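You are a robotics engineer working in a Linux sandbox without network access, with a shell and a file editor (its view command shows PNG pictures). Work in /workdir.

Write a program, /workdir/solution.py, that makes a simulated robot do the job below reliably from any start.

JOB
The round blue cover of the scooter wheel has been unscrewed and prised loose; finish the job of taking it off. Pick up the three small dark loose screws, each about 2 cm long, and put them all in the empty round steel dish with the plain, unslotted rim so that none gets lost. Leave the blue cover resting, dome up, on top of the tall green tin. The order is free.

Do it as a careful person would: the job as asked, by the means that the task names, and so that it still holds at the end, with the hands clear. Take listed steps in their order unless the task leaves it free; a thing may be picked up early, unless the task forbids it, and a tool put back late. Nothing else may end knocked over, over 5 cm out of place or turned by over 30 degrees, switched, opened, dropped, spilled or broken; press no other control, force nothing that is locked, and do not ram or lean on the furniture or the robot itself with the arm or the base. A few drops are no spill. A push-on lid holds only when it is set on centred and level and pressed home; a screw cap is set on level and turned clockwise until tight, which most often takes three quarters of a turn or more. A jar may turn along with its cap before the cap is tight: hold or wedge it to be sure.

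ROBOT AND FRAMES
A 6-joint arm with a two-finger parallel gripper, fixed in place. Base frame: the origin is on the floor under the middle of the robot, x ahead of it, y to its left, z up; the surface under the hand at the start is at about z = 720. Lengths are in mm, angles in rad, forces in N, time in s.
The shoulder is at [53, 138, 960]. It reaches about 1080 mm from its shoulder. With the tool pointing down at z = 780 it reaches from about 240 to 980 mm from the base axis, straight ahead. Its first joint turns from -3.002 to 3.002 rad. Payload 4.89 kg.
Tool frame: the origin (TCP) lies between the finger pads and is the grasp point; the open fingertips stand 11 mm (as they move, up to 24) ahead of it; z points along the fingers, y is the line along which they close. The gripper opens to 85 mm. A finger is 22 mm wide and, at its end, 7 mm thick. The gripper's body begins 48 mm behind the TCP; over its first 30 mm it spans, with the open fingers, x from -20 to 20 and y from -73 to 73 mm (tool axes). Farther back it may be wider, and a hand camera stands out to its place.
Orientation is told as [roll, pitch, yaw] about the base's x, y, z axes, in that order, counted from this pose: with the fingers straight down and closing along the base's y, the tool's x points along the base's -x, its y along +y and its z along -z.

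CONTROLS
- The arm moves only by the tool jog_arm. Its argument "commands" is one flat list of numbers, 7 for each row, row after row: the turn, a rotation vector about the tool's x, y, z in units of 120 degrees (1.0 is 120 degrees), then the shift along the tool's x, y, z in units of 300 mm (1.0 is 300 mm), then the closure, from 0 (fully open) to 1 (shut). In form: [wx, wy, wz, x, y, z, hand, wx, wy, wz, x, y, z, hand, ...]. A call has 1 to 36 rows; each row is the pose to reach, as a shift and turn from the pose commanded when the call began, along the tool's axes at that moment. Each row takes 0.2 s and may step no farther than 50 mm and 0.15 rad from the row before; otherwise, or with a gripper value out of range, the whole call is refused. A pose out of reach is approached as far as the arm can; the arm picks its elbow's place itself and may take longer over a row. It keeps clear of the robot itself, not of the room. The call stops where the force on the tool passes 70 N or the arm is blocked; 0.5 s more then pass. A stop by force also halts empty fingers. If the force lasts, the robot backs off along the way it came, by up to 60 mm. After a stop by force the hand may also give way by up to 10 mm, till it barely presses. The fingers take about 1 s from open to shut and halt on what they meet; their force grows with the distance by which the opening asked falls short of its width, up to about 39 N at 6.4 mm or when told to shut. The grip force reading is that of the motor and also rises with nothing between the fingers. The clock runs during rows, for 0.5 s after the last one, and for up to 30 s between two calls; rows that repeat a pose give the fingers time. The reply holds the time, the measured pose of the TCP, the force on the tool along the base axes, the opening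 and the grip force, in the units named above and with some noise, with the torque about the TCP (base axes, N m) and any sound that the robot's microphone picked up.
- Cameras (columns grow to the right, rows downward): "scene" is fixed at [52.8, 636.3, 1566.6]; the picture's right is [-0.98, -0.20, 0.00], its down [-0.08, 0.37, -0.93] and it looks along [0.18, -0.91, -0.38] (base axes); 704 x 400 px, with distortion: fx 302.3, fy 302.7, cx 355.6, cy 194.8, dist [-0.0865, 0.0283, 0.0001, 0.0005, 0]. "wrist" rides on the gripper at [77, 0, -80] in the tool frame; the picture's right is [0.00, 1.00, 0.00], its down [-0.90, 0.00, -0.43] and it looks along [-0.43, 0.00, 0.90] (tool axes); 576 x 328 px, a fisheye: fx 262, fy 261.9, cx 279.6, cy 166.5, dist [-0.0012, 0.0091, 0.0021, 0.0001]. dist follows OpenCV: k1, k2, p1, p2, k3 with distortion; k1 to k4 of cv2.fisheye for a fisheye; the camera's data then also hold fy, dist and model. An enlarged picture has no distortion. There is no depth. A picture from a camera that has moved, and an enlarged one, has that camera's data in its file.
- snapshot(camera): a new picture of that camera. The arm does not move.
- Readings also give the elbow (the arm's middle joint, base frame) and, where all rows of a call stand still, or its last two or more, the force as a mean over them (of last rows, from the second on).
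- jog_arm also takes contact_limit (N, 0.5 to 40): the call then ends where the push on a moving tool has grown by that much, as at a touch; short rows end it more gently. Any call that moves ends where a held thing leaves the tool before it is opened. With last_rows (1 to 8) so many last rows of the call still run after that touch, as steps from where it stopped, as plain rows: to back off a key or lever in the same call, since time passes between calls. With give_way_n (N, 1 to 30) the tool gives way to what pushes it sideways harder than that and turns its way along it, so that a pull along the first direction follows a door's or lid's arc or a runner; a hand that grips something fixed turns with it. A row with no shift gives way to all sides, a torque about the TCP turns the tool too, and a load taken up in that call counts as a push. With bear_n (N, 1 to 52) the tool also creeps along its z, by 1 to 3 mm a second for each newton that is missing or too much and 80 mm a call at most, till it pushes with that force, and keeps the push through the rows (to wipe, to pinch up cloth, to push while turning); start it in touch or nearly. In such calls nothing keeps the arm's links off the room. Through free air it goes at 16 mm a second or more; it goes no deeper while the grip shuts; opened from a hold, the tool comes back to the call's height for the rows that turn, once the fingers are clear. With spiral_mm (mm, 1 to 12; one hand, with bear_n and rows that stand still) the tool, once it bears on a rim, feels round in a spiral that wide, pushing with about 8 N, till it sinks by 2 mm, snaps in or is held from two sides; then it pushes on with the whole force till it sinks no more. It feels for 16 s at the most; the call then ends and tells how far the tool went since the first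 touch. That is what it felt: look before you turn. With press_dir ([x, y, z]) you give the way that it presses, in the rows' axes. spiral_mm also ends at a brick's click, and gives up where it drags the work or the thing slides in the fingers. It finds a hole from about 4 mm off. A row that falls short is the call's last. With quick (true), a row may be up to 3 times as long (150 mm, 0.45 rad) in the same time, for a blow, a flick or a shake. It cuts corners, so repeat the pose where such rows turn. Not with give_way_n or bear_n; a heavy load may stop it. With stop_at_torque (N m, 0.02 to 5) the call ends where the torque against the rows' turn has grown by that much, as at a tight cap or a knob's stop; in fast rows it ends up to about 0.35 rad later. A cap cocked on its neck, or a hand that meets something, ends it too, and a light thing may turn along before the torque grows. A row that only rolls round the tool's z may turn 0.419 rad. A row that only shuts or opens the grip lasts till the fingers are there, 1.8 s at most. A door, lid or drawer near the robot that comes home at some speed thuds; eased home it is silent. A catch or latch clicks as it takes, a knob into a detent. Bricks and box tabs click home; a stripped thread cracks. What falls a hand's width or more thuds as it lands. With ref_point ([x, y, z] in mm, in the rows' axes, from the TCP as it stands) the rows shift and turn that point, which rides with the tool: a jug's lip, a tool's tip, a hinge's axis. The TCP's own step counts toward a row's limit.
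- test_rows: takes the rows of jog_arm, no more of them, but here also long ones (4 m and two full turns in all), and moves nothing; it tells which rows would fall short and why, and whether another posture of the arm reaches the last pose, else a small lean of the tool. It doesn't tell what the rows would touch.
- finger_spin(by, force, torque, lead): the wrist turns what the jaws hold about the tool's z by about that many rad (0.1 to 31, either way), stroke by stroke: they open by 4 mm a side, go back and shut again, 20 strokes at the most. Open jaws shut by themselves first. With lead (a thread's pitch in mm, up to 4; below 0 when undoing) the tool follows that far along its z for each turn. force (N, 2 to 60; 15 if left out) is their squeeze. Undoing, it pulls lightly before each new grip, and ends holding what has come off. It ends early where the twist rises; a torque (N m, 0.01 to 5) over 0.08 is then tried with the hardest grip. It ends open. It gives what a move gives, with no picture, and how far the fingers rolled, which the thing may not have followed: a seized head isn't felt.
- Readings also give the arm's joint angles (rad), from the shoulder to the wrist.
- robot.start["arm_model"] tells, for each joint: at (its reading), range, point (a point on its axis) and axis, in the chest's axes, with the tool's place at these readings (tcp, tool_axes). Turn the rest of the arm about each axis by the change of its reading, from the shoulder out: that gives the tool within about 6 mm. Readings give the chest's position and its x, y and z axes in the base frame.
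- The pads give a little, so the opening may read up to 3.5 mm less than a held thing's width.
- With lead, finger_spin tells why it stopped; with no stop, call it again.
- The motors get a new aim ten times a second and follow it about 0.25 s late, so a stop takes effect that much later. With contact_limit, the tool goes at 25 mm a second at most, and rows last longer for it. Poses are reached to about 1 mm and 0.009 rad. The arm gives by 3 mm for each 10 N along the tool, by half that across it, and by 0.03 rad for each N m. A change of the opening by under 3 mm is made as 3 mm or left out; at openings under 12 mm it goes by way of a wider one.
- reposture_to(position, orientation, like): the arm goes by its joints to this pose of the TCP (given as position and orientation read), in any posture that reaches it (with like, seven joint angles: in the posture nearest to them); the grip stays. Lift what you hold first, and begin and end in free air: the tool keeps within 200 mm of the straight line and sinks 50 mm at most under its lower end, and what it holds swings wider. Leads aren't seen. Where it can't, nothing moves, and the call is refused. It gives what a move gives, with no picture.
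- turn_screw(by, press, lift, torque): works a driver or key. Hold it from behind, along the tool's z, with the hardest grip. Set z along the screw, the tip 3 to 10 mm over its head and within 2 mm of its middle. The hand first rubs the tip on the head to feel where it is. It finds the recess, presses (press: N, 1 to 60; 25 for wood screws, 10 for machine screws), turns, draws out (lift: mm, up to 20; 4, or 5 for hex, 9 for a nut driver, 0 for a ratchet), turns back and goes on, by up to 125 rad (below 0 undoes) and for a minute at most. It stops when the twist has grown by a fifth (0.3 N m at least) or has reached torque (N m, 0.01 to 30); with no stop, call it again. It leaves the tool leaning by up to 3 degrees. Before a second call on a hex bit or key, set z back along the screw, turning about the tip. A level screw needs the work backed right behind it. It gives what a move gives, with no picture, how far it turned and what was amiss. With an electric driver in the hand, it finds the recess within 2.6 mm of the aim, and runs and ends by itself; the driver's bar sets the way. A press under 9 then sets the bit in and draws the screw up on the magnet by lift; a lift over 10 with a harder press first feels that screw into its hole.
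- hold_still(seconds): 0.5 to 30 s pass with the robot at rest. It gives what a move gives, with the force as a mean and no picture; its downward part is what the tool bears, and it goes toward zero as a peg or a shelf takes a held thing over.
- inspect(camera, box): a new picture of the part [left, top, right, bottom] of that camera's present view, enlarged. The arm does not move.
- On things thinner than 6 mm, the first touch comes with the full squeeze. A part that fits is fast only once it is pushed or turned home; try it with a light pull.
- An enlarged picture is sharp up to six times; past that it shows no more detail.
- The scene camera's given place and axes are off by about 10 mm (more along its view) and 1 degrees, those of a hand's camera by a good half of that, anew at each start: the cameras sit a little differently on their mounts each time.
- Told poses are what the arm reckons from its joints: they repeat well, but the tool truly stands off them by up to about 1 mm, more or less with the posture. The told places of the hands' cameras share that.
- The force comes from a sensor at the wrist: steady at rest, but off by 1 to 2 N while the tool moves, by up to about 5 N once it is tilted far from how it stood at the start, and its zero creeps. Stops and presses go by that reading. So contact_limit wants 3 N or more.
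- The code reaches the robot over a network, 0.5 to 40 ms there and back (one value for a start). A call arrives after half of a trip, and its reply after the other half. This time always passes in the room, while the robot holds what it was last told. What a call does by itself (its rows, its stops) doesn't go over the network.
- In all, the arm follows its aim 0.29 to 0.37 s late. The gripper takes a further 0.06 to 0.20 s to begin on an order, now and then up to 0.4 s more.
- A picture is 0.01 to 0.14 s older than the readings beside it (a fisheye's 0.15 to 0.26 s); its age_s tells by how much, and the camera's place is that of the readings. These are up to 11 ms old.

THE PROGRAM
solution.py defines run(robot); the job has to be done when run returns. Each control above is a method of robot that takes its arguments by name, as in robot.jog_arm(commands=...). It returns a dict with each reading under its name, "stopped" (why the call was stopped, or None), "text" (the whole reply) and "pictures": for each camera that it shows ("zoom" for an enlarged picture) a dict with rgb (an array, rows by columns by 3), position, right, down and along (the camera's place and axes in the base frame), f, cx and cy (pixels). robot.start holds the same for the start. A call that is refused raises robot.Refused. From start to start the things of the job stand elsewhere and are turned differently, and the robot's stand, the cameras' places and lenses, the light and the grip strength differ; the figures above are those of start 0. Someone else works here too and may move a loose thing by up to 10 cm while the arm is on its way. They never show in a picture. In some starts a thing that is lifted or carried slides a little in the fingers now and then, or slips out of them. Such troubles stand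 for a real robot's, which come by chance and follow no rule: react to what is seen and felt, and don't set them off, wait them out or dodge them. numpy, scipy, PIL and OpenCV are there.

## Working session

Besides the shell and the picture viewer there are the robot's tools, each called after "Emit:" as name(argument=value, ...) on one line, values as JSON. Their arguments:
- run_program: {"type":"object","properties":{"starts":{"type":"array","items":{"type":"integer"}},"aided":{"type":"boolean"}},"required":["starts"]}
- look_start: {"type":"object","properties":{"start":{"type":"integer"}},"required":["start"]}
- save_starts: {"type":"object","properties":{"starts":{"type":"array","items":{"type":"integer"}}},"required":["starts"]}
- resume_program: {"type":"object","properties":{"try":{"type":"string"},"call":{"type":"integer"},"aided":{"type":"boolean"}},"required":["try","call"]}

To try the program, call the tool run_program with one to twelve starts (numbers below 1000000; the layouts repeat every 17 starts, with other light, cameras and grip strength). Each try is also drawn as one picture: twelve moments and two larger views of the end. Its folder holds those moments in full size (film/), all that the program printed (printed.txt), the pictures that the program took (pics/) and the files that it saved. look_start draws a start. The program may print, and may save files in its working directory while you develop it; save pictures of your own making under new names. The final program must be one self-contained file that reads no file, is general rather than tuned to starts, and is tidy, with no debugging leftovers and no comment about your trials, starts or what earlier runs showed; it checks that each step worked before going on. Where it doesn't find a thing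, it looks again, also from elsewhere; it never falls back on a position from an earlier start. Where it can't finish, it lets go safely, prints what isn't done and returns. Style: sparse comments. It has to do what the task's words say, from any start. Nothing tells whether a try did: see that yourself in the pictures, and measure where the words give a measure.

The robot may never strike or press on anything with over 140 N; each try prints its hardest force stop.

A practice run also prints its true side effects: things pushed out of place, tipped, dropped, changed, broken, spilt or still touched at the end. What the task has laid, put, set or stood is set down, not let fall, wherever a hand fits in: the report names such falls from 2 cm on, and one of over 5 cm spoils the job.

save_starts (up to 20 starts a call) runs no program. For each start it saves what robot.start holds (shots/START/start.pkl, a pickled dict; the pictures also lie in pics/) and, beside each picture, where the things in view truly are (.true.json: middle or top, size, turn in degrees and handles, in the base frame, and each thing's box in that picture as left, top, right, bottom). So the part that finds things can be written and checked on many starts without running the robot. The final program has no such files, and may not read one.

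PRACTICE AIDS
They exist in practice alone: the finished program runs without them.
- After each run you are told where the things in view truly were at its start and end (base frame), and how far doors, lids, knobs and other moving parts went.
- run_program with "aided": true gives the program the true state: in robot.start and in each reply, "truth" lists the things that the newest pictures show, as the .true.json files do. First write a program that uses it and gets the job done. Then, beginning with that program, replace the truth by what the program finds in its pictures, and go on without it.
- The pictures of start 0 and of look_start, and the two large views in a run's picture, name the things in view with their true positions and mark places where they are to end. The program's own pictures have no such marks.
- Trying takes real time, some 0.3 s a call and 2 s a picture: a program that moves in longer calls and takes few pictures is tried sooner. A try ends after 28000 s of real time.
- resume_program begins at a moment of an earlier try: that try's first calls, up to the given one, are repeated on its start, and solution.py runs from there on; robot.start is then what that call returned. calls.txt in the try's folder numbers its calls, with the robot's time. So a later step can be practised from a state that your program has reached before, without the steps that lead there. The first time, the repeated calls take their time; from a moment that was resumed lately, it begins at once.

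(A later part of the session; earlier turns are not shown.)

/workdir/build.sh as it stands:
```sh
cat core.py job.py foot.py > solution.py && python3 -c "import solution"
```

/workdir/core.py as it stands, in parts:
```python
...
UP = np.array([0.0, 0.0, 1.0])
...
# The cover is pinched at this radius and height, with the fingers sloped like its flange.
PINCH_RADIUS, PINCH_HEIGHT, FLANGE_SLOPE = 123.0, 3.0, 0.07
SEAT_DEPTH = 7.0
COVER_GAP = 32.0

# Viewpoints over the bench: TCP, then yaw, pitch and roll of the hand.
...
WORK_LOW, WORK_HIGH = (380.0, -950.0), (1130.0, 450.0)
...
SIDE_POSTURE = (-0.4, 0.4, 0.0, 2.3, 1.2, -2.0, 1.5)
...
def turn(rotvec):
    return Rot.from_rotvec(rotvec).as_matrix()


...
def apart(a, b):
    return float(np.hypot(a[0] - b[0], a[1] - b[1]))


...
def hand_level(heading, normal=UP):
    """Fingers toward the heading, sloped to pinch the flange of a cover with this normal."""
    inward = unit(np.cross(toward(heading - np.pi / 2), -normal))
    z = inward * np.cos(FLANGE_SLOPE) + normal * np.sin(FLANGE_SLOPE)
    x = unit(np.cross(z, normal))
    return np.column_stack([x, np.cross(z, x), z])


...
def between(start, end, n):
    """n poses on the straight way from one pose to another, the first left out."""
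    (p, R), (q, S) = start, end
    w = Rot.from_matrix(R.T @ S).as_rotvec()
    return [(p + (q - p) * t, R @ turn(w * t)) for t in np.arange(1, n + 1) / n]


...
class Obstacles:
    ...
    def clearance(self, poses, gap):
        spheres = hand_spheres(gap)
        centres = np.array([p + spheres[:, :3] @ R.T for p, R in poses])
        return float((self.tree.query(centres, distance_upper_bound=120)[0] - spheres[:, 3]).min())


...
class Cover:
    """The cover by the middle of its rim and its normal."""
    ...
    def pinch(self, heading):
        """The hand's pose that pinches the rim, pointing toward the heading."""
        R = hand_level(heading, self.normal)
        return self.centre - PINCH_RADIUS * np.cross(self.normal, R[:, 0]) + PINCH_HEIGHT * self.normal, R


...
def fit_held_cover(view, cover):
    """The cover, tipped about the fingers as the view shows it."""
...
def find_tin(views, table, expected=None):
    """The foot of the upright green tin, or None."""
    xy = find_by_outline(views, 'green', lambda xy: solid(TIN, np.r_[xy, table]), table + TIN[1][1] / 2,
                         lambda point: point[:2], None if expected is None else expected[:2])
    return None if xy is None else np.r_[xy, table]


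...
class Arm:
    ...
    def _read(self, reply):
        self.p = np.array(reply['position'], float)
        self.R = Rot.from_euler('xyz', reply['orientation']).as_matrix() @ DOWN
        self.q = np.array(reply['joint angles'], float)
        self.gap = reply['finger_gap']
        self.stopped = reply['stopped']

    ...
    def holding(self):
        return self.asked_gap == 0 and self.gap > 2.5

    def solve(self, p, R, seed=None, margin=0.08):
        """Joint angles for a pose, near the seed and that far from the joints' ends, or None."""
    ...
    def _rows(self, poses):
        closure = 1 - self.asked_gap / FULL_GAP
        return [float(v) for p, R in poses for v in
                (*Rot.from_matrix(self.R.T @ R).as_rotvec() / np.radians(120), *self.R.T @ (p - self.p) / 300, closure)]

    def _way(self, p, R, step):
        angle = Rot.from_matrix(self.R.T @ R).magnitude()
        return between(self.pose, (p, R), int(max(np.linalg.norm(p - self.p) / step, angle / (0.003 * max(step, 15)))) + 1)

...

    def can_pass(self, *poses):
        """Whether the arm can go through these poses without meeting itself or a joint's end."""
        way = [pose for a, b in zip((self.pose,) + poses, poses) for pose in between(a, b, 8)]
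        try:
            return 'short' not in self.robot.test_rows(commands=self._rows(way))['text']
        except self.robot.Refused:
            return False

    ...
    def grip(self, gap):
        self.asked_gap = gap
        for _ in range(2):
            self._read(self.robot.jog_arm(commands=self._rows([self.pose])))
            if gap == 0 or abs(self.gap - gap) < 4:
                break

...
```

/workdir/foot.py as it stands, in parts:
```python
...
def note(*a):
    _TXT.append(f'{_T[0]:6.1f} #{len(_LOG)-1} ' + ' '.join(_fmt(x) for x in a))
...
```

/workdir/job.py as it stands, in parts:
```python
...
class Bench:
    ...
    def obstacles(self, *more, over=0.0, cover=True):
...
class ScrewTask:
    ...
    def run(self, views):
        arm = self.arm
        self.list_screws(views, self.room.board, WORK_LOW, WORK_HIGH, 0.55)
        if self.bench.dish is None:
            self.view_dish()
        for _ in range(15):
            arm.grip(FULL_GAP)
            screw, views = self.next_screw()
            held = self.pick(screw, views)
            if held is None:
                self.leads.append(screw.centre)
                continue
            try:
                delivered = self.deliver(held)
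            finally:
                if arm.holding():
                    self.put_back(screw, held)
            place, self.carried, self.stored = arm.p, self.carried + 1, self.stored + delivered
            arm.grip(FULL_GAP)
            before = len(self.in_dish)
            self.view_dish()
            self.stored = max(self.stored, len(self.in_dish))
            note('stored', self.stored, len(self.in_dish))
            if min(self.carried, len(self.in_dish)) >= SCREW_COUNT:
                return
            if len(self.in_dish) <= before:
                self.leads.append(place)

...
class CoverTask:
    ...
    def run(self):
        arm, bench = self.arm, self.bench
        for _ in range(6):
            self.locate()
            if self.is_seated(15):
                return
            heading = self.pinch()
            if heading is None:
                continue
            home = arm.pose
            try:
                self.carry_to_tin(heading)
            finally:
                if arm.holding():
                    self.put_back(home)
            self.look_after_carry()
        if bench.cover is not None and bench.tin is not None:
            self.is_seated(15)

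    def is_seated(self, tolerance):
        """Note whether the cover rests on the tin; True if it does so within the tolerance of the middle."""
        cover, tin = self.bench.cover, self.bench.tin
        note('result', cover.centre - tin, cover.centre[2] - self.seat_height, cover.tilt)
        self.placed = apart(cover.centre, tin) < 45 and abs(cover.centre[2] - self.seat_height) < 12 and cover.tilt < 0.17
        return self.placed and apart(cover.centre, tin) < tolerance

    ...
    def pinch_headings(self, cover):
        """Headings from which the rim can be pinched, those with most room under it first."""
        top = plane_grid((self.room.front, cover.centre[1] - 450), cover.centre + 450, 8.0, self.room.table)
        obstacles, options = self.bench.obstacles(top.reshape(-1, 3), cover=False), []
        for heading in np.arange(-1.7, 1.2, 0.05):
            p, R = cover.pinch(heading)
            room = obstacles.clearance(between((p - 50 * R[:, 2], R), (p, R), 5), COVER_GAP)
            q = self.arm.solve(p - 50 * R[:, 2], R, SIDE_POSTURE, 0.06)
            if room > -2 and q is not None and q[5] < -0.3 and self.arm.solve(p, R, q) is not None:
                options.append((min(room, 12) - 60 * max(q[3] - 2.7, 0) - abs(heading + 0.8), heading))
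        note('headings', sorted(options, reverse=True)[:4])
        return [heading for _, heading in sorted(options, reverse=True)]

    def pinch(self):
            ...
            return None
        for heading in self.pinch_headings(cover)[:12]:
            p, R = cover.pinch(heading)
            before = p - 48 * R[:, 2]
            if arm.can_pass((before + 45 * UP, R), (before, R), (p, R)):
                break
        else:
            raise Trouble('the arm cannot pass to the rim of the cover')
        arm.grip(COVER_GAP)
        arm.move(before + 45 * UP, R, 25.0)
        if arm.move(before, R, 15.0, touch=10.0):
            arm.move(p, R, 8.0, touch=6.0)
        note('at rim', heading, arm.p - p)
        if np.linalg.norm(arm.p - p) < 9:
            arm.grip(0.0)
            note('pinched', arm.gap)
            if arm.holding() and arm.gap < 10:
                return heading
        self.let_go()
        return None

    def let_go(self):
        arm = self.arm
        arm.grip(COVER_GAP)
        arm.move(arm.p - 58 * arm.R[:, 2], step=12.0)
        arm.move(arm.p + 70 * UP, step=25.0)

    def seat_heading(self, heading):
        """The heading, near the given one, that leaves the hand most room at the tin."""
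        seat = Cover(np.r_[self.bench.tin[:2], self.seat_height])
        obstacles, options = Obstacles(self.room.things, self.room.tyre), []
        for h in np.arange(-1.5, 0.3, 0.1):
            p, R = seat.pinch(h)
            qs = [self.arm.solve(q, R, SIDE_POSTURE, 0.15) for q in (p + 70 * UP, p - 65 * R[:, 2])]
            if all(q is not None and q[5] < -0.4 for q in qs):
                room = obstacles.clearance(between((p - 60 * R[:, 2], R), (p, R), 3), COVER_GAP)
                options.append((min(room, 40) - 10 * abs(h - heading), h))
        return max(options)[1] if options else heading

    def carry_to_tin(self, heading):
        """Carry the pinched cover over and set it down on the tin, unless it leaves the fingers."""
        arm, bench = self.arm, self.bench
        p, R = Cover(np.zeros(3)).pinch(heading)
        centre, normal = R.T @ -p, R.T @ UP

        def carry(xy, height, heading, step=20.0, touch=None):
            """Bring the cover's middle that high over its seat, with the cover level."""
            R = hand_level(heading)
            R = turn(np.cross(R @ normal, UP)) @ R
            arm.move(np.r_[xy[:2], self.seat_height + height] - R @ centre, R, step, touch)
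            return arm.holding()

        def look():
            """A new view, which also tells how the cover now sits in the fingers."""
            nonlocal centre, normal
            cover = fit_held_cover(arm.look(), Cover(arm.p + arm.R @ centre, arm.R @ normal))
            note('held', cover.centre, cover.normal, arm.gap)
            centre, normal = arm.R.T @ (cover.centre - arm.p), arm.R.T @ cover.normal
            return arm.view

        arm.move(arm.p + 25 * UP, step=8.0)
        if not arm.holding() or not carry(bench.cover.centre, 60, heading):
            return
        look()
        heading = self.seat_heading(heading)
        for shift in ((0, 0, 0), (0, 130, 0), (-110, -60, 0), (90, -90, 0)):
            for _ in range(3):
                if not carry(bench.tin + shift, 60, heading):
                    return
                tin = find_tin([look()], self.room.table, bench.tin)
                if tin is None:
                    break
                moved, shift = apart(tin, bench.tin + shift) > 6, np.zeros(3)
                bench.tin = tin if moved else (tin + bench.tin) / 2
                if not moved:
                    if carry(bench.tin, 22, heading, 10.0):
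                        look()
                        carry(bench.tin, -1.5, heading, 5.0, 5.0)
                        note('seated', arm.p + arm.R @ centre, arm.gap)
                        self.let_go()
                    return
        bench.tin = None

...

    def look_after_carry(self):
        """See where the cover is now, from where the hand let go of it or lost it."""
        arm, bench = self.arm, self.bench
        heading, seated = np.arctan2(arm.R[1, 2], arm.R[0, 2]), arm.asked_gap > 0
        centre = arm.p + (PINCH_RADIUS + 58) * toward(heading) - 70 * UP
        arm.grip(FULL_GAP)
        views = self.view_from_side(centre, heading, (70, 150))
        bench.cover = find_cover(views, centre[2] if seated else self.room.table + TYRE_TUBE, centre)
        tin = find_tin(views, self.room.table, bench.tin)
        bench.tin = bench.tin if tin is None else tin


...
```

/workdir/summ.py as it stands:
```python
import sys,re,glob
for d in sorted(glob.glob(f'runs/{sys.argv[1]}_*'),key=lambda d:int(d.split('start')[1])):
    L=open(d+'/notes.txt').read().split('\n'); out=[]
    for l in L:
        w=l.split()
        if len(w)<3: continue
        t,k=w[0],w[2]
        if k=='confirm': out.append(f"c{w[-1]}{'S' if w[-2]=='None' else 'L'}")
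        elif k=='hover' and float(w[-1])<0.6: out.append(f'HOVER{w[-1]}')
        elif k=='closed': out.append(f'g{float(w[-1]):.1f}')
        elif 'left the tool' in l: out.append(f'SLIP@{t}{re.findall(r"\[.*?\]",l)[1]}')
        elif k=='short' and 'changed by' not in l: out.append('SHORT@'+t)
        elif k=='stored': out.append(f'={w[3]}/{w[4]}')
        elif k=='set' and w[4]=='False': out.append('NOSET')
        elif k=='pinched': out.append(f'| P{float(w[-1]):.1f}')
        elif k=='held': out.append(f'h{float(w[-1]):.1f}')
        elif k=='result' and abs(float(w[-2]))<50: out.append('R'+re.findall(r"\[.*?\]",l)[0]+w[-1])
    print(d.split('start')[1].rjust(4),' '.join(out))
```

```bash
cd /workdir && cat exp2.py; echo ----; cat lib0.py | head -80; cat runs/013_start13/printed.txt | head -40; cat runs/008_start13/notes.txt | tail -40; cat pics.py
```

```text
def run(robot):
    a = Arm(robot); a.closure = 1 - 32/85
    def rep(tag):
        r = robot.hold_still(seconds=0.5)
        t = [t for t in robot.snapshot(camera='wrist')['truth'] if 'wheel cover' in str(t)]
        F, M = np.array(r['ft_force']), np.array(r['moment'])
        c = np.array(t[0]['centre']) - a.p
        print(tag, 'gap', r['finger_gap'], 'F', F, 'r', round(float(np.hypot(*c[:2])),1), 'dz', round(c[2],1), 'tilt', t[0]['tilt'], t[0]['foot_top_z'])
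        return np.array(t[0]['centre'])
    R0 = a.R.copy(); z = R0[:,2].copy(); h = z*[1,1,0]/np.hypot(*z[:2])
    a.grip(1.0); a.move(a.p + [0,0,6], step=8, settle=1); a.move(a.p + [-20,10,0], step=8, settle=1); a.move(a.p + [0,0,-6], step=4, settle=2)
    a.grip(1-20/85); c = rep('moved'); p0 = a.p.copy(); r0 = np.hypot(*(c-p0)[:2])
    for r in (131, 116, 109, 102, 95):
        p = p0 + z*(r0 - r)
        a.move(p, R0, step=6, settle=2, contact_limit=6)
        a.grip(1.0); rep(f'{r} shut')
        q = a.p.copy()
        a.move(q + [0,0,28], R0, step=14, settle=2); rep(f'{r}   up')
        a.move(q, R0, step=6, settle=2, contact_limit=8)
        a.grip(1-20/85)
        t = [t for t in robot.snapshot(camera='wrist')['truth'] if 'wheel cover' in str(t)]
        r0 = np.hypot(*(np.array(t[0]['centre'])-p0)[:2])
----
import numpy as np, cv2, pickle
from scipy.spatial.transform import Rotation as Rot
DOWN = np.diag([-1.0, 1.0, -1.0])
def down(yaw=0.0, pitch=0.0, roll=0.0):
    return Rot.from_euler('z', yaw).as_matrix() @ Rot.from_euler('xy', [roll, pitch]).as_matrix() @ DOWN
def side(heading, dip=0.0, flip=1):
    z = np.array([np.cos(heading)*np.cos(dip), np.sin(heading)*np.cos(dip), -np.sin(dip)])
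    x = flip*np.array([np.sin(heading), -np.cos(heading), 0.0])
    return np.column_stack([x, np.cross(z, x), z])
class Arm:
    def __init__(s, robot):
        s.robot = robot; s.closure = 0.0; s.n = 0; s.take(robot.start); s.log=[]
    def take(s, r):
        s.r = r
        s.p = np.array(r['position'], float)
        s.R = Rot.from_euler('xyz', r['orientation']).as_matrix() @ DOWN
        return r
    def rows(s, p, R, step=40.0, turn=0.12):
        d = s.R.T @ (np.asarray(p, float) - s.p)
        w = Rot.from_matrix(s.R.T @ R).as_rotvec()
        n = int(max(1, np.ceil(np.linalg.norm(d)/step), np.ceil(np.linalg.norm(w)/turn)))
        return [list(w*k/n/(2*np.pi/3)) + list(d*k/n/300) + [s.closure] for k in range(1, n+1)]
    def move(s, p, R=None, step=40.0, settle=0, **kw):
        R = s.R if R is None else R
        while True:
            rows = s.rows(p, R, step); rows += rows[-1:]*settle
            r = s.take(s.robot.jog_arm(commands=[float(v) for row in rows[:36] for v in row], **kw))
            if len(rows) <= 36 or r['stopped']: break
        if r['stopped'] or np.linalg.norm(s.p-p)>4: print('  move t=',r['time'], np.round(p,1), '->', s.p, str(r['stopped'])[:90], r['ft_force'], r['finger_gap'])
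        for l in r['text'].split('\n'):
            if 'sound' in l or 'hear' in l: print('  ',l,[k for k in r])
        return r
    def grip(s, c):
        s.closure = c
        r = s.take(s.robot.jog_arm(commands=[0.0]*6+[float(c)]))
        return r
    def snap(s, box=None, cam='wrist', tag=''):
        r = s.robot.snapshot(camera=cam) if box is None else s.robot.inspect(camera=cam, box=box)
        pic = r['pictures'][cam if box is None else 'zoom']
        s.log.append(dict(pic=pic, p=s.p, R=s.R, truth=r.get('truth'), tag=tag, gap=s.r['finger_gap']))
        return pic
class Kin:
    def __init__(s, start):
        m = start['arm_model']
        A = np.array(start['chest axes']).T; c = np.array(start['chest position'])
        s.at = np.array(m['at']); s.lo, s.hi = np.array(m['range']).T
        s.pt = np.array(m['point']) @ A.T + c; s.ax = np.array(m['axis']) @ A.T
        s.tcp = A @ m['tcp'] + c; s.R = A @ np.array(m['tool_axes']).T
        s.free = np.flatnonzero(s.hi > s.lo)
    def fk(s, q):
        R = np.eye(3); t = np.zeros(3); pts=[]; axs=[]
        for i in s.free:
            pts.append(R @ s.pt[i] + t); axs.append(R @ s.ax[i])
            Q = Rot.from_rotvec(s.ax[i]*(q[i]-s.at[i])).as_matrix()
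            t = R @ (s.pt[i]-Q @ s.pt[i]) + t; R = R @ Q
        return R @ s.tcp + t, R @ s.R, np.array(pts), np.array(axs)
    def ik(s, p, R, q):
        q = np.array(q, float)
        for _ in range(80):
            fp, fR, pts, axs = s.fk(q)
            e = np.r_[p-fp, 300*Rot.from_matrix(R @ fR.T).as_rotvec()]
            if np.linalg.norm(e) < 0.3: return q
            J = np.vstack([np.cross(axs, fp-pts).T, 300*axs.T])
            d = np.linalg.solve(J.T @ J + 50*np.eye(6), J.T @ e)
            q[s.free] += d*min(1, 0.3/np.abs(d).max())
            q = np.clip(q, s.lo, s.hi)
        return None
def rpy(R):
    return [float(v) for v in Rot.from_matrix(R @ DOWN).as_euler('xyz')]
moved gap 20.0 F [ 4.2  0.8 -3.6] r 122.8 dz 12.2 tilt 6 [793.0, 852.0]
131 shut gap 4.0 F [ 4.6  0.8 -2.7] r 132.3 dz 13.6 tilt 2 [806.0, 841.0]
131   up gap 4.9 F [ 4.   1.4 -7.1] r 132.6 dz 0.6 tilt 5 [814.0, 863.0]
116 shut gap 4.3 F [ 4.8  1.3 -3.2] r 117.1 dz 12.2 tilt 2 [806.0, 841.0]
116   up gap 4.3 F [ 4.   0.8 -7.7] r 116.7 dz 15.4 tilt 3 [833.0, 876.0]
109 shut gap 4.3 F [ 4.6  1.  -3. ] r 109.7 dz 12.3 tilt 3 [805.0, 842.0]
109   up gap 4.3 F [ 4.   1.1 -7.1] r 109.3 dz 13.8 tilt 3 [833.0, 873.0]
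102 shut gap 11.5 F [ 3.3  1.4 -1. ] r 101.9 dz 9.8 tilt 4 [802.0, 844.0]
102   up gap 8.8 F [ 3.9  1.4 -7.5] r 104.0 dz 1.2 tilt 4 [818.0, 864.0]
95 shut gap 12.4 F [2.5 1.7 0. ] r 96.8 dz 7.6 tilt 3 [804.0, 843.0]
95   up gap 11.2 F [ 4.3  1.8 -5.6] r 97.3 dz -5.3 tilt 7 [802.0, 870.0]
  97.4 #18 hover 0.79
 102.5 #18 closed [906.8 145.9 860.0] None 0.83 [-0.689 -0.060 0.371] 11.50
 104.1 #18 release [696.2 144.9 764.9] [0.000 0.000 -1.000] 15.21
 111.9 #19 dish [706.0 118.0] 0.57
 115.2 #19 set down True [0.163 -0.448 0.031] 11.50
 122.0 #20 dish [706.0 116.0] 0.95
 123.4 #21 screws 734.89 (([736.2 116.3], 0.82), ([697.1 144.7], 0.78))
 123.4 #21 stored 2 2
 131.3 #23 confirm [905.6 176.1 860.0] 0.55 [905.9 176.2 860.0] None 0.90
 131.3 #23 grasp [905.9 176.2 878.9] [0.000 0.000 -1.000] [-0.191 0.982 0.000] (27.78, 11.00) inf 97.24
 135.9 #24 hover 0.91
 141.0 #24 closed [906.1 176.0 860.0] None 0.90 [0.411 -0.460 0.171] 11.20
 142.7 #24 release [682.2 98.0 764.7] [0.000 0.000 -1.000] 17.38
 148.9 #25 dish [706.0 116.0] 0.54
 152.1 #25 set down True [0.309 -0.023 1.118] 11.20
 158.6 #26 dish [706.0 116.0] 0.94
 160.0 #27 screws 734.89 (([736.5 116.0], 0.83), ([697.5 144.4], 0.77), ([671.2 100.3], 0.69))
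 160.0 #27 stored 3 3
 160.0 #27 result [-27.5 407.5 93.7] -77.29 0.03
 160.0 #27 headings ((4.26, -0.95), (3.20, -1.00), (1.90, -0.90), (1.61, -1.05))
 173.1 #29 blue [500.1 -238.5 812.7 -2.9 1.9] (313, 2, 2)
 173.1 #29 headings ((3.14, -0.95), (2.24, -1.00), (0.93, -1.05), (0.86, -0.90))
 183.2 #29 at rim -0.95 [-0.083 -0.107 0.085]
 184.6 #29 pinched 4.30
 188.2 #29 short [428.5 -138.5 954.9] [428.5 -138.1 956.0] stopped in row 8: the held thing left the tool; the commanded pose is now the measured one
 190.3 #29 SOUND heard: thud
 193.1 #31 blue [533.3 -285.6 886.0 0.0 0.0] (0, 0, 2)
 193.1 #31 green [528.8 -647.5] (81, 2, 2)
 207.1 #34 blue None None
 214.8 #37 blue None None
 222.1 #40 blue [884.6 -355.7 1064.9 21.4 35.1] (29, 2, 3)
 229.9 #43 blue None None
 238.4 #46 blue None None
 247.1 #49 blue None None
 255.6 #52 blue [526.1 -562.2 1140.8 44.8 -29.2] (33, 1, 3)
 265.9 #55 blue None None
 273.5 #58 blue None None
 281.1 #61 blue [379.8 220.5 1077.4 -91.9 16.8] (0, 0, 3)
 289.3 #64 blue [593.7 278.1 1050.6 -73.1 26.8] (14, 1, 3)
 289.3 #64 cpu 41.42
import sys, pickle, numpy as np, cv2
from PIL import Image
# pics.py run out cols width idx...
run, out, cols, w = sys.argv[1], sys.argv[2], int(sys.argv[3]), int(sys.argv[4])
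L = pickle.load(open(f'runs/{run}/log.pkl','rb'))
ims=[]
for i in map(int, sys.argv[5:]):
    im = np.ascontiguousarray(L[i]['pic']['rgb']); s=w/im.shape[1]
    im = cv2.resize(im,None,fx=s,fy=s,interpolation=cv2.INTER_CUBIC)
    cv2.putText(im,f'#{i}',(5,18),0,0.6,(255,0,0),2); ims.append(im)
H=max(i.shape[0] for i in ims); rows=(len(ims)+cols-1)//cols
M=np.zeros((rows*H,cols*w,3),np.uint8)
for k,im in enumerate(ims): M[k//cols*H:k//cols*H+im.shape[0],k%cols*w:k%cols*w+im.shape[1]]=im[:,:w]
Image.fromarray(M).save(out)
```

```bash
cd /workdir && python3 - <<'E'
s=open('core.py').read()
s=s.replace('''PINCH_RADIUS, PINCH_HEIGHT, FLANGE_SLOPE = 123.0, 3.0, 0.07
SEAT_DEPTH = 7.0
COVER_GAP = 32.0
''','''PINCH_RADIUS, PINCH_HEIGHT, FLANGE_SLOPE = 112.0, 3.8, 0.07
PINCH_GAP, RELEASE_GAP, RIM_APPROACH = 20.0, 32.0, 64.0
SEAT_DEPTH, CARRY_HEIGHT = 7.0, 45.0
''')
old=s[s.index("    def _way(self, p, R, step):"):s.index("    def can_pass(self, *poses):")]
new='''    def follow(self, poses, step=40.0, touch=None):
        """Go through the poses and settle, or stop at a touch of so many N. True if the last was reached."""
        way = []
        for (p, R), (q, S) in zip([self.pose] + poses, poses):
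            angle = Rot.from_matrix(R.T @ S).magnitude()
            way += between((p, R), (q, S), int(max(np.linalg.norm(q - p) / step, angle / (0.003 * max(step, 15)))) + 1)
        way += poses[-1:] * 2
        extra = {} if touch is None else {'contact_limit': touch}
        for first in range(0, len(way), 36):
            part = way[first:first + 36]
            self._read(self.robot.jog_arm(commands=self._rows(part), **extra))
            if self.stopped or np.linalg.norm(self.p - part[-1][0]) > 8:
                note('short', poses[-1][0], self.p, self.stopped)
                return False
        return True

    def move(self, p, R=None, step=40.0, touch=None):
        return self.follow([(np.array(p, float), self.R if R is None else R)], step, touch)

'''
s=s.replace(old,new)
open('core.py','w').write(s)

s=open('job.py').read()
s=s.replace("WORK_LOW, WORK_HIGH, 0.55)","WORK_LOW, WORK_HIGH, 0.5)")
s=s.replace('''            room = obstacles.clearance(between((p - 50 * R[:, 2], R), (p, R), 5), COVER_GAP)
            q = self.arm.solve(p - 50 * R[:, 2], R, SIDE_POSTURE, 0.06)
''','''            before = p - 0.85 * RIM_APPROACH * R[:, 2]
            room = obstacles.clearance(between((before, R), (p, R), 5), PINCH_GAP)
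            q = self.arm.solve(before, R, SIDE_POSTURE, 0.06)
''')
s=s.replace('''            p, R = cover.pinch(heading)
            before = p - 48 * R[:, 2]
''','''            p, R = cover.pinch(heading)
            p, before = p + 1.5 * UP, p + 1.5 * UP - 0.85 * RIM_APPROACH * R[:, 2]
''')
s=s.replace('''        arm.grip(COVER_GAP)
        arm.move(before + 45 * UP, R, 25.0)''','''        arm.grip(PINCH_GAP)
        arm.move(before + 45 * UP, R, 25.0)''')
s=s.replace('''        self.let_go()
        return None

    def let_go(self):
        arm = self.arm
        arm.grip(COVER_GAP)
        arm.move(arm.p - 58 * arm.R[:, 2], step=12.0)
''','''        self.let_go(PINCH_GAP)
        return None

    def let_go(self, gap):
        arm = self.arm
        arm.grip(gap)
        arm.move(arm.p - RIM_APPROACH * arm.R[:, 2], step=12.0)
''')
s=s.replace("(p + 70 * UP, p - 65 * R[:, 2])","(p + 70 * UP, p - RIM_APPROACH * R[:, 2])")
s=s.replace("room = obstacles.clearance(between((p - 60 * R[:, 2], R), (p, R), 3), COVER_GAP)","room = obstacles.clearance(between((p - RIM_APPROACH * R[:, 2], R), (p, R), 3), RELEASE_GAP)")
old=s[s.index("    def carry_to_tin(self, heading):"):s.index("    def look_after_carry(self):")]
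new='''    def carry_to_tin(self, heading):
        """Carry the pinched cover over and set it down on the tin, unless it leaves the fingers."""
        arm, bench = self.arm, self.bench
        p, R = Cover(np.zeros(3)).pinch(heading)
        centre, normal = R.T @ -p, R.T @ UP
        heading = self.seat_heading(heading)

        def over(xy, height):
            """The hand's pose with the cover level and its middle that high over its seat."""
            R = hand_level(heading)
            R = turn(np.cross(R @ normal, UP)) @ R
            return np.r_[xy[:2], self.seat_height + height] - R @ centre, R

        def carry(*poses, step=20.0, touch=None):
            arm.follow(list(poses), step, touch)
            return arm.holding()

        def look():
            """A new view, which also tells how the cover now sits in the fingers."""
            nonlocal centre, normal
            cover = fit_held_cover(arm.look(), Cover(arm.p + arm.R @ centre, arm.R @ normal))
            note('held', cover.centre, cover.normal, arm.gap)
            centre, normal = arm.R.T @ (cover.centre - arm.p), arm.R.T @ cover.normal
            return arm.view

        lifted, goal = (arm.p + 50 * UP, arm.R), over(bench.tin, CARRY_HEIGHT)
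        p, R = between(lifted, goal, 5)[0]
        if not carry((arm.p + 8 * UP, arm.R), lifted, (np.r_[p[:2], goal[0][2]], R), goal, step=35.0):
            return
        for shift in ((0, 0, 0), (0, 130, 0), (-110, -60, 0), (90, -90, 0)):
            for _ in range(3):
                p, R = over(bench.tin + shift, CARRY_HEIGHT)
                if apart(p, arm.p) > 4 and not carry((p, R)):
                    return
                tin = find_tin([look()], self.room.table, bench.tin)
                if tin is None:
                    break
                moved, shift = apart(tin, bench.tin + shift) > 6, np.zeros(3)
                bench.tin = tin if moved else (tin + bench.tin) / 2
                if not moved:
                    if carry(over(bench.tin, 18), step=12.0):
                        carry(over(bench.tin, -1.5), step=5.0, touch=5.0)
                        note('seated', arm.p + arm.R @ centre, arm.gap)
                        self.let_go(RELEASE_GAP)
                    return
        bench.tin = None

    def put_back(self, home):
        arm, (p, R) = self.arm, home
        height = self.seat_height + CARRY_HEIGHT + 10
        arm.follow([(np.r_[arm.p[:2], height], arm.R), (np.r_[p[:2], height], R), (p + 20 * UP, R)], 20.0)
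        arm.move(p, R, 5.0, 6.0)
        self.let_go(PINCH_GAP)

'''
s=s.replace(old,new)
s=s.replace("(PINCH_RADIUS + 58)","(PINCH_RADIUS + RIM_APPROACH)")
s=s.replace("if self.is_seated(15):","if self.is_seated(14):").replace("self.is_seated(15)","self.is_seated(14)")
open('job.py','w').write(s)
E
grep -n "COVER_GAP" core.py job.py; sh build.sh && echo ok
```

```text
ok
```

Emit:
run_program(starts=[13,14,17,18,19,20,21,22,23,24,25,26])

```text
start 13: the program ran to its end; ended at 258 s after 148 calls; force stops 0; side effects: none; picture: runs/014_start13/film.png
truly, at the start (base frame, mm): cover screw middle [906.0, 175.0, 860.0], turned -95.0 degrees; steel parts dish middle [707.0, 115.0, 741.0], turned -71.0 degrees; cover screw middle [907.0, 145.0, 860.0], turned 43.0 degrees; cover screw middle [871.0, 128.0, 860.0], turned 147.0 degrees; wheel cover middle [500.0, -240.0, 824.0], turned -90.0 degrees; grease tin middle [528.0, -648.0, 809.0], turned 0.0 degrees; spark plug middle [791.0, 351.0, 926.0], turned -90.0 degrees; old engine middle [836.0, 544.0, 852.0], turned -90.0 degrees
truly, at the end (base frame, mm): cover screw middle [685.0, 134.0, 739.0], turned -76.0 degrees; steel parts dish middle [707.0, 115.0, 741.0], turned -71.0 degrees; cover screw middle [735.0, 116.0, 744.0], turned -8.0 degrees; cover screw middle [724.0, 154.0, 739.0], turned -115.0 degrees; wheel cover middle [528.0, -648.0, 901.0], turned -87.0 degrees; grease tin middle [528.0, -648.0, 809.0], turned 0.0 degrees; scooter wheel middle [620.0, -300.0, 767.0], turned -90.0 degrees
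Done: the screws are in the dish and the cover rests on the tin.

start 14: the program ran to its end; ended at 170 s after 96 calls; force stops 0; side effects: none; picture: runs/014_start14/film.png
truly, at the start (base frame, mm): steel parts dish middle [709.0, 11.0, 741.0], turned -4.0 degrees; wheel cover middle [550.0, -340.0, 824.0], turned -90.0 degrees; grease tin middle [556.0, -733.0, 809.0], turned -88.0 degrees; scooter wheel middle [670.0, -400.0, 767.0], turned -90.0 degrees
truly, at the end (base frame, mm): cover screw middle [739.0, 11.0, 744.0], turned -40.0 degrees; steel parts dish middle [709.0, 11.0, 741.0], turned -4.0 degrees; cover screw middle [700.0, 39.0, 744.0], turned 125.0 degrees; cover screw middle [685.0, -10.0, 744.0], turned -109.0 degrees; wheel cover middle [550.0, -340.0, 824.0], turned -90.0 degrees; grease tin middle [556.0, -733.0, 809.0], turned -88.0 degrees; spark plug middle [841.0, 251.0, 926.0], turned -90.0 degrees; screwdriver middle [924.0, -235.0, 865.0], turned 6.0 degrees; wire brush middle [1069.0, -91.0, 858.0], turned -118.0 degrees
Gave up a step: no part of the rim of the cover can be reached.
Not done: the cover is not resting on the green tin.

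start 17: the program ran to its end; ended at 201 s after 113 calls; force stops 0; side effects: none; picture: runs/014_start17/film.png
truly, at the start (base frame, mm): cover screw middle [908.0, -9.0, 860.0], turned 139.0 degrees; steel parts dish middle [649.0, -28.0, 741.0], turned -17.0 degrees; cover screw middle [897.0, 60.0, 860.0], turned -153.0 degrees; cover screw middle [838.0, 124.0, 860.0], turned -54.0 degrees; wheel cover middle [500.0, -290.0, 824.0], turned -90.0 degrees; grease tin middle [510.0, -752.0, 809.0], turned -175.0 degrees; scooter wheel middle [620.0, -350.0, 767.0], turned -90.0 degrees
truly, at the end (base frame, mm): cover screw middle [621.0, -46.0, 739.0], turned -128.0 degrees; steel parts dish middle [649.0, -28.0, 741.0], turned -17.0 degrees; cover screw middle [680.0, -28.0, 744.0], turned -160.0 degrees; cover screw middle [639.0, 1.0, 744.0], turned -50.0 degrees; wheel cover middle [500.0, -290.0, 824.0], turned -90.0 degrees; grease tin middle [510.0, -752.0, 809.0], turned -175.0 degrees; scooter wheel middle [620.0, -350.0, 767.0], turned -90.0 degrees
Gave up a step: the arm cannot pass to the rim of the cover.
Not done: the cover is not resting on the green tin.

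start 18: the program ran to its end; ended at 432 s after 229 calls; force stops 0; side effects: none; picture: runs/014_start18/film.png
truly, at the start (base frame, mm): cover screw middle [863.0, 184.0, 860.0], turned -118.0 degrees; steel parts dish middle [569.0, 51.0, 741.0], turned 177.0 degrees; cover screw middle [900.0, 47.0, 860.0], turned 107.0 degrees; cover screw middle [859.0, 134.0, 860.0], turned -165.0 degrees; wheel cover middle [500.0, -290.0, 824.0], turned -90.0 degrees; grease tin middle [511.0, -729.0, 809.0], turned 96.0 degrees; scooter wheel middle [620.0, -350.0, 767.0], turned -90.0 degrees
truly, at the end (base frame, mm): cover screw middle [559.0, 80.0, 744.0], turned 179.0 degrees; steel parts dish middle [569.0, 51.0, 741.0], turned 177.0 degrees; cover screw middle [653.0, 104.0, 725.0], turned 102.0 degrees; wheel cover middle [516.0, -734.0, 902.0], turned -90.0 degrees; grease tin middle [511.0, -729.0, 809.0], turned 96.0 degrees; scooter wheel middle [620.0, -350.0, 767.0], turned -90.0 degrees
truly, parts that move: wheel axle turns from 0 (shut) to 360 (open) degrees: 0 at the start, 0 to 0 on the way, 0 at the end
Gave up a step: no other loose screw was found.
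Not done: only 2 of 3 screws are in the dish.

start 19: the program ran to its end; ended at 218 s after 122 calls; force stops 0; side effects: none; picture: runs/014_start19/film.png
truly, at the start (base frame, mm): cover screw middle [849.0, 143.0, 860.0], turned 157.0 degrees; steel parts dish middle [578.0, -19.0, 741.0], turned 87.0 degrees; cover screw middle [915.0, 138.0, 860.0], turned 74.0 degrees; cover screw middle [906.0, -40.0, 860.0], turned -39.0 degrees; wheel cover middle [500.0, -290.0, 824.0], turned -90.0 degrees; grease tin middle [549.0, -753.0, 809.0], turned -1.0 degrees; spark plug middle [791.0, 301.0, 926.0], turned -90.0 degrees; screwdriver middle [874.0, -185.0, 865.0], turned 6.0 degrees
truly, at the end (base frame, mm): cover screw middle [568.0, 8.0, 744.0], turned 140.0 degrees; steel parts dish middle [578.0, -19.0, 741.0], turned 87.0 degrees; cover screw middle [607.0, -18.0, 744.0], turned 65.0 degrees; cover screw middle [555.0, -40.0, 739.0], turned -84.0 degrees; wheel cover middle [500.0, -290.0, 824.0], turned -90.0 degrees; grease tin middle [549.0, -753.0, 809.0], turned -1.0 degrees; scooter wheel middle [620.0, -350.0, 767.0], turned -90.0 degrees
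truly, parts that move: wheel axle turns from 0 (shut) to 360 (open) degrees: 0 at the start, 0 to 0 on the way, 0 at the end
Gave up a step: the arm cannot pass to the rim of the cover.
Not done: the cover is not resting on the green tin.

start 20: the program ran to its end; ended at 190 s after 111 calls; force stops 0; side effects: none; picture: runs/014_start20/film.png
truly, at the start (base frame, mm): cover screw middle [910.0, -73.0, 860.0], turned -88.0 degrees; steel parts dish middle [741.0, -1.0, 741.0], turned 24.0 degrees; cover screw middle [881.0, -69.0, 860.0], turned -123.0 degrees; wheel cover middle [500.0, -340.0, 824.0], turned -90.0 degrees; grease tin middle [505.0, -755.0, 809.0], turned -92.0 degrees; scooter wheel middle [620.0, -400.0, 767.0], turned -90.0 degrees
truly, at the end (base frame, mm): cover screw middle [716.0, -18.0, 744.0], turned -80.0 degrees; steel parts dish middle [741.0, -1.0, 741.0], turned 24.0 degrees; cover screw middle [772.0, -1.0, 744.0], turned -119.0 degrees; cover screw middle [731.0, 27.0, 744.0], turned -102.0 degrees; wheel cover middle [500.0, -340.0, 824.0], turned -90.0 degrees; grease tin middle [505.0, -755.0, 809.0], turned -92.0 degrees; screwdriver middle [874.0, -235.0, 865.0], turned 6.0 degrees; scooter wheel middle [620.0, -400.0, 767.0], turned -90.0 degrees
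Gave up a step: no part of the rim of the cover can be reached.
Not done: the cover is not resting on the green tin.

start 21: the program ran to its end; ended at 212 s after 120 calls; force stops 0; side effects: none; picture: runs/014_start21/film.png
truly, at the start (base frame, mm): steel parts dish middle [739.0, 76.0, 741.0], turned -174.0 degrees; wheel cover middle [500.0, -290.0, 824.0], turned -90.0 degrees; grease tin middle [507.0, -672.0, 809.0], turned 179.0 degrees; spark plug middle [791.0, 301.0, 926.0], turned -90.0 degrees
truly, at the end (base frame, mm): cover screw middle [715.0, 58.0, 744.0], turned 155.0 degrees; steel parts dish middle [739.0, 76.0, 741.0], turned -174.0 degrees; cover screw middle [730.0, 103.0, 744.0], turned 118.0 degrees; cover screw middle [769.0, 75.0, 744.0], turned -13.0 degrees; wheel cover middle [506.0, -674.0, 901.0], turned -90.0 degrees; grease tin middle [507.0, -672.0, 809.0], turned 179.0 degrees; scooter wheel middle [620.0, -350.0, 767.0], turned -90.0 degrees
Done: the screws are in the dish and the cover rests on the tin.

start 22: the program ran to its end; ended at 227 s after 132 calls; force stops 0; side effects: none; picture: runs/014_start22/film.png
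truly, at the start (base frame, mm): steel parts dish middle [783.0, 1.0, 741.0], turned -69.0 degrees; wheel cover middle [550.0, -290.0, 824.0], turned -90.0 degrees; grease tin middle [568.0, -685.0, 809.0], turned -2.0 degrees; scooter wheel middle [670.0, -350.0, 767.0], turned -90.0 degrees
truly, at the end (base frame, mm): cover screw middle [813.0, 2.0, 744.0], turned -157.0 degrees; steel parts dish middle [783.0, 1.0, 741.0], turned -69.0 degrees; cover screw middle [755.0, -17.0, 739.0], turned -59.0 degrees; cover screw middle [773.0, 28.0, 744.0], turned -51.0 degrees; wheel cover middle [569.0, -687.0, 901.0], turned -87.0 degrees; grease tin middle [568.0, -685.0, 809.0], turned -2.0 degrees; scooter wheel middle [670.0, -350.0, 767.0], turned -90.0 degrees
Done: the screws are in the dish and the cover rests on the tin.

start 23: the program ran to its end; ended at 175 s after 98 calls; force stops 0; side effects: none; picture: runs/014_start23/film.png
truly, at the start (base frame, mm): cover screw middle [909.0, 101.0, 860.0], turned 148.0 degrees; steel parts dish middle [535.0, 33.0, 741.0], turned 78.0 degrees; cover screw middle [834.0, 120.0, 860.0], turned -133.0 degrees; cover screw middle [855.0, 72.0, 860.0], turned 110.0 degrees; wheel cover middle [500.0, -340.0, 824.0], turned -90.0 degrees; grease tin middle [550.0, -750.0, 809.0], turned -90.0 degrees; spark plug middle [791.0, 251.0, 926.0], turned -90.0 degrees
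truly, at the end (base frame, mm): cover screw middle [525.0, 62.0, 744.0], turned 144.0 degrees; steel parts dish middle [535.0, 33.0, 741.0], turned 78.0 degrees; cover screw middle [512.0, 16.0, 744.0], turned -127.0 degrees; cover screw middle [566.0, 31.0, 744.0], turned 109.0 degrees; wheel cover middle [500.0, -340.0, 824.0], turned -90.0 degrees; grease tin middle [550.0, -750.0, 809.0], turned -90.0 degrees; screwdriver middle [874.0, -235.0, 865.0], turned 6.0 degrees; scooter wheel middle [620.0, -400.0, 767.0], turned -90.0 degrees
Gave up a step: no part of the rim of the cover can be reached.
Not done: the cover is not resting on the green tin.

start 24: the program ran to its end; ended at 209 s after 119 calls; force stops 0; side effects: none; picture: runs/014_start24/film.png
truly, at the start (base frame, mm): steel parts dish middle [694.0, -67.0, 741.0], turned 4.0 degrees; cover screw middle [978.0, 95.0, 860.0], turned 61.0 degrees; wheel cover middle [550.0, -340.0, 824.0], turned -90.0 degrees; grease tin middle [578.0, -715.0, 809.0], turned 92.0 degrees
truly, at the end (base frame, mm): cover screw middle [682.0, -40.0, 744.0], turned -114.0 degrees; steel parts dish middle [694.0, -67.0, 741.0], turned 4.0 degrees; cover screw middle [667.0, -86.0, 744.0], turned 49.0 degrees; cover screw middle [724.0, -66.0, 744.0], turned -177.0 degrees; wheel cover middle [578.0, -715.0, 901.0], turned -87.0 degrees; grease tin middle [578.0, -715.0, 809.0], turned 93.0 degrees; scooter wheel middle [670.0, -400.0, 767.0], turned -90.0 degrees
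truly, parts that move: wheel axle turns from 0 (shut) to 360 (open) degrees: 0 at the start, 0 to 0 on the way, 0 at the end
Done: the screws are in the dish and the cover rests on the tin.

start 25: the program ran to its end; ended at 200 s after 115 calls; force stops 0; side effects: none; picture: runs/014_start25/film.png
truly, at the start (base frame, mm): cover screw middle [923.0, 130.0, 860.0], turned 16.0 degrees; steel parts dish middle [793.0, 65.0, 741.0], turned 161.0 degrees; cover screw middle [893.0, 161.0, 860.0], turned -134.0 degrees; cover screw middle [916.0, -21.0, 860.0], turned 169.0 degrees; wheel cover middle [550.0, -290.0, 824.0], turned -90.0 degrees; grease tin middle [554.0, -713.0, 809.0], turned -9.0 degrees
truly, at the end (base frame, mm): cover screw middle [834.0, 47.0, 739.0], turned -140.0 degrees; steel parts dish middle [793.0, 65.0, 741.0], turned 161.0 degrees; cover screw middle [824.0, 66.0, 744.0], turned -131.0 degrees; cover screw middle [783.0, 93.0, 744.0], turned 173.0 degrees; wheel cover middle [561.0, -722.0, 902.0], turned -88.0 degrees; grease tin middle [554.0, -713.0, 809.0], turned -9.0 degrees; scooter wheel middle [670.0, -350.0, 767.0], turned -90.0 degrees
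Done: the screws are in the dish and the cover rests on the tin.

start 26: the program ran to its end; ended at 189 s after 109 calls; force stops 0; side effects: none; picture: runs/014_start26/film.png
truly, at the start (base frame, mm): steel parts dish middle [710.0, -62.0, 741.0], turned -7.0 degrees; wheel cover middle [450.0, -340.0, 824.0], turned -90.0 degrees; grease tin middle [498.0, -768.0, 809.0], turned 177.0 degrees; scooter wheel middle [570.0, -400.0, 767.0], turned -90.0 degrees
truly, at the end (base frame, mm): cover screw middle [686.0, -78.0, 744.0], turned 9.0 degrees; steel parts dish middle [710.0, -62.0, 741.0], turned -7.0 degrees; cover screw middle [700.0, -34.0, 744.0], turned -155.0 degrees; cover screw middle [741.0, -61.0, 744.0], turned 70.0 degrees; wheel cover middle [450.0, -340.0, 824.0], turned -90.0 degrees; grease tin middle [498.0, -768.0, 809.0], turned 177.0 degrees; screwdriver middle [824.0, -235.0, 865.0], turned 6.0 degrees; scooter wheel middle [570.0, -400.0, 767.0], turned -90.0 degrees
Gave up a step: no part of the rim of the cover can be reached.
Not done: the cover is not resting on the green tin.
```

```bash
cd /workdir && python3 summ.py 014; for s in 13 14 17 19 20 21 22 23 24 25 26; do echo $s; grep -E "headings|at rim|room|short" runs/014_start$s/notes.txt | grep -v "changed by" | cut -c1-170; done
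```

```text
  13 c0.86S g11.5 =1/1 c0.88S g11.5 SLIP@119.4[696.5 144.6 763.3] NOSET =2/2 c0.91S g11.2 SLIP@147.1[783.3 152.4 913.5] =2/2 c0.71L g11.5 =3/3 | P4.3 h4.3 R[1.8 -1.1 169.6]0.01
  14 c0.84S g11.6 =1/1 c0.78S g11.6 =2/2 c0.74S g11.6 =3/3
  17 c0.87S HOVER0.31 c0.91S g11.6 =1/1 c0.91S g11.6 =2/2 c0.70L g11.6 =3/3
  18 c0.91S g11.2 =1/1 c0.87S g11.5 SLIP@112.4[699.9 106.4 892.0] =1/1 c0.84S g11.5 =2/2 c0.56L c0.24L c0.35L c0.35L c0.47L c0.19L c0.15L | P4.3 h4.3 h4.3 h4.3 R[4.7 -3.4 171.8]0.06
  19 c0.88S g0.0 c0.90S g11.8 =1/1 c0.89S g11.8 =2/2 c0.74L g11.8 =3/3
  20 c0.22L c0.89S g11.6 =1/1 c0.87S g11.6 =2/2 c0.89S g11.6 =3/3
  21 c0.87S g11.5 =1/1 c0.87S g11.5 =2/2 c0.87S g11.5 =3/3 | P4.4 h4.4 R[0.7 -0.7 170.2]0.04
  22 c0.89S g11.6 =1/1 c0.86S HOVER0.11 c0.87S g11.6 =2/2 c0.69L g11.6 =3/3 | P4.4 h4.4 R[0.8 -1.6 170.9]0.05
  23 c0.84S g11.2 =1/1 c0.83S g11.5 =2/2 c0.88S g11.5 =3/3
  24 c0.88S g11.7 =1/1 c0.90S g11.7 =2/2 c0.85S g11.7 =3/3 | P4.4 h4.4 R[-0.5 0.7 172.0]0.01
  25 c0.86S g11.5 =1/1 c0.77S g11.5 =2/2 c0.85S g11.5 SLIP@148.6[767.9 46.0 809.8] NOSET =3/3 | P4.3 h4.3 R[7.4 -9.1 170.0]0.08
  26 c0.90S g11.5 =1/1 c0.88S g11.5 =2/2 c0.24L c0.86S g11.5 =3/3
13
  25.0 #9 room [0.514 1.262 -1.672 -0.006 -0.002 -0.010] 720.62 850.57 [609.8 -294.5 720.6] 476.22 2939
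 119.4 #19 short [696.7 144.2 763.8] [696.5 144.6 763.3] stopped in row 5: the held thing left the tool; the commanded pose is now the measured one
 147.1 #24 short [681.8 133.5 914.4] [783.3 152.4 913.5] stopped in row 5: the held thing left the tool; the commanded pose is now the measured one
 212.4 #38 headings ((0.43, -0.95), (-0.82, -1.00), (-1.79, -1.05), (-2.11, -0.90))
 225.8 #40 headings ((-1.38, -0.95), (-3.35, -0.90))
 236.7 #40 at rim -0.95 [-0.393 -0.239 -0.229]
14
  25.8 #9 room [2.0 -4.5 1.7 0.0 -0.0 0.0] 720.44 850.03 [619.9 -368.7 720.4] 485.09 1236
 169.8 #27 headings ()
17
  26.2 #9 room [-3.4 -2.4 11.5 -0.0 0.0 0.0] 719.54 849.52 [608.4 -344.9 719.5] 449.20 2402
 189.6 #33 headings ((-1.88, -1.00), (-3.35, -0.95), (-5.43, -0.90))
 201.4 #35 headings ()
19
  25.7 #9 room [1.5 -3.1 -3.5 0.0 -0.0 0.0] 719.49 849.92 [607.1 -344.6 719.5] 480.73 1504
 205.0 #33 headings ((-1.85, -1.00), (-3.69, -0.95), (-6.11, -0.90))
 217.3 #35 headings ((-6.97, -0.90))
20
  25.1 #9 room [3.4 -1.8 7.6 0.0 -0.0 -0.0] 718.49 848.91 [607.5 -391.6 718.5] 435.75 2598
 180.3 #32 headings ((-4.59, -0.95), (-6.65, -0.90))
21
  25.3 #9 room [0.5 -3.3 -9.1 0.0 0.0 -0.0] 720.16 850.13 [610.4 -344.0 720.2] 451.84 2622
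 166.7 #27 headings ((-1.93, -1.00), (-2.42, -1.25), (-2.98, -0.95), (-5.39, -0.90))
 180.1 #29 headings ((-1.97, -1.00), (-3.58, -0.95), (-5.74, -0.90))
 190.7 #29 at rim -1.00 [0.017 0.290 0.050]
22
  24.8 #9 room [2.4 5.9 -3.6 0.0 -0.0 0.0] 719.70 849.69 [658.6 -345.7 719.7] 486.70 2851
 184.9 #33 headings ((0.94, -0.85), (0.08, -0.90), (-0.51, -0.80), (-0.72, -0.95))
 196.7 #35 headings ((1.22, -0.85), (0.26, -0.90), (-0.23, -0.80), (-0.58, -0.95))
 206.9 #35 at rim -0.85 [-0.171 0.152 0.115]
23
  25.6 #9 room [-1.778 2.452 2.215 -0.001 0.009 -0.003] 720.21 850.39 [608.3 -393.7 720.2] 461.61 1538
 169.3 #27 headings ((-6.60, -0.90))
24
  26.1 #9 room [6.9 3.8 -10.6 -0.0 -0.0 0.0] 718.98 849.13 [657.8 -393.7 719.0] 487.82 2746
 165.8 #27 headings ((0.83, -0.85), (0.46, -0.40), (0.04, -0.80), (-0.10, -0.90))
 177.8 #29 headings ((0.43, -0.85), (-0.22, -0.40), (-0.27, -0.80), (-0.39, -0.90))
 188.0 #29 at rim -0.85 [0.439 -0.625 0.788]
25
  24.9 #9 room [-2.8 1.8 10.1 -0.0 0.0 -0.0] 720.54 850.30 [657.4 -345.0 720.5] 485.17 2125
 148.6 #24 short [767.7 46.0 809.3] [767.9 46.0 809.8] stopped in row 4: the held thing left the tool; the commanded pose is now the measured one
 155.4 #26 headings ((0.91, -0.85), (0.14, -0.90), (-1.01, -0.95), (-1.03, -0.80))
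 168.4 #28 headings ((-0.58, -0.85), (-1.43, -0.90), (-2.37, -0.80), (-4.20, -0.75))
 178.8 #28 at rim -0.85 [-0.218 -0.042 0.062]
26
  25.3 #9 room [-5.6 1.5 -3.8 -0.0 0.0 -0.0] 719.68 849.83 [560.3 -393.8 719.7] 411.93 2507
 183.2 #32 headings ((-7.81, -1.05))
```

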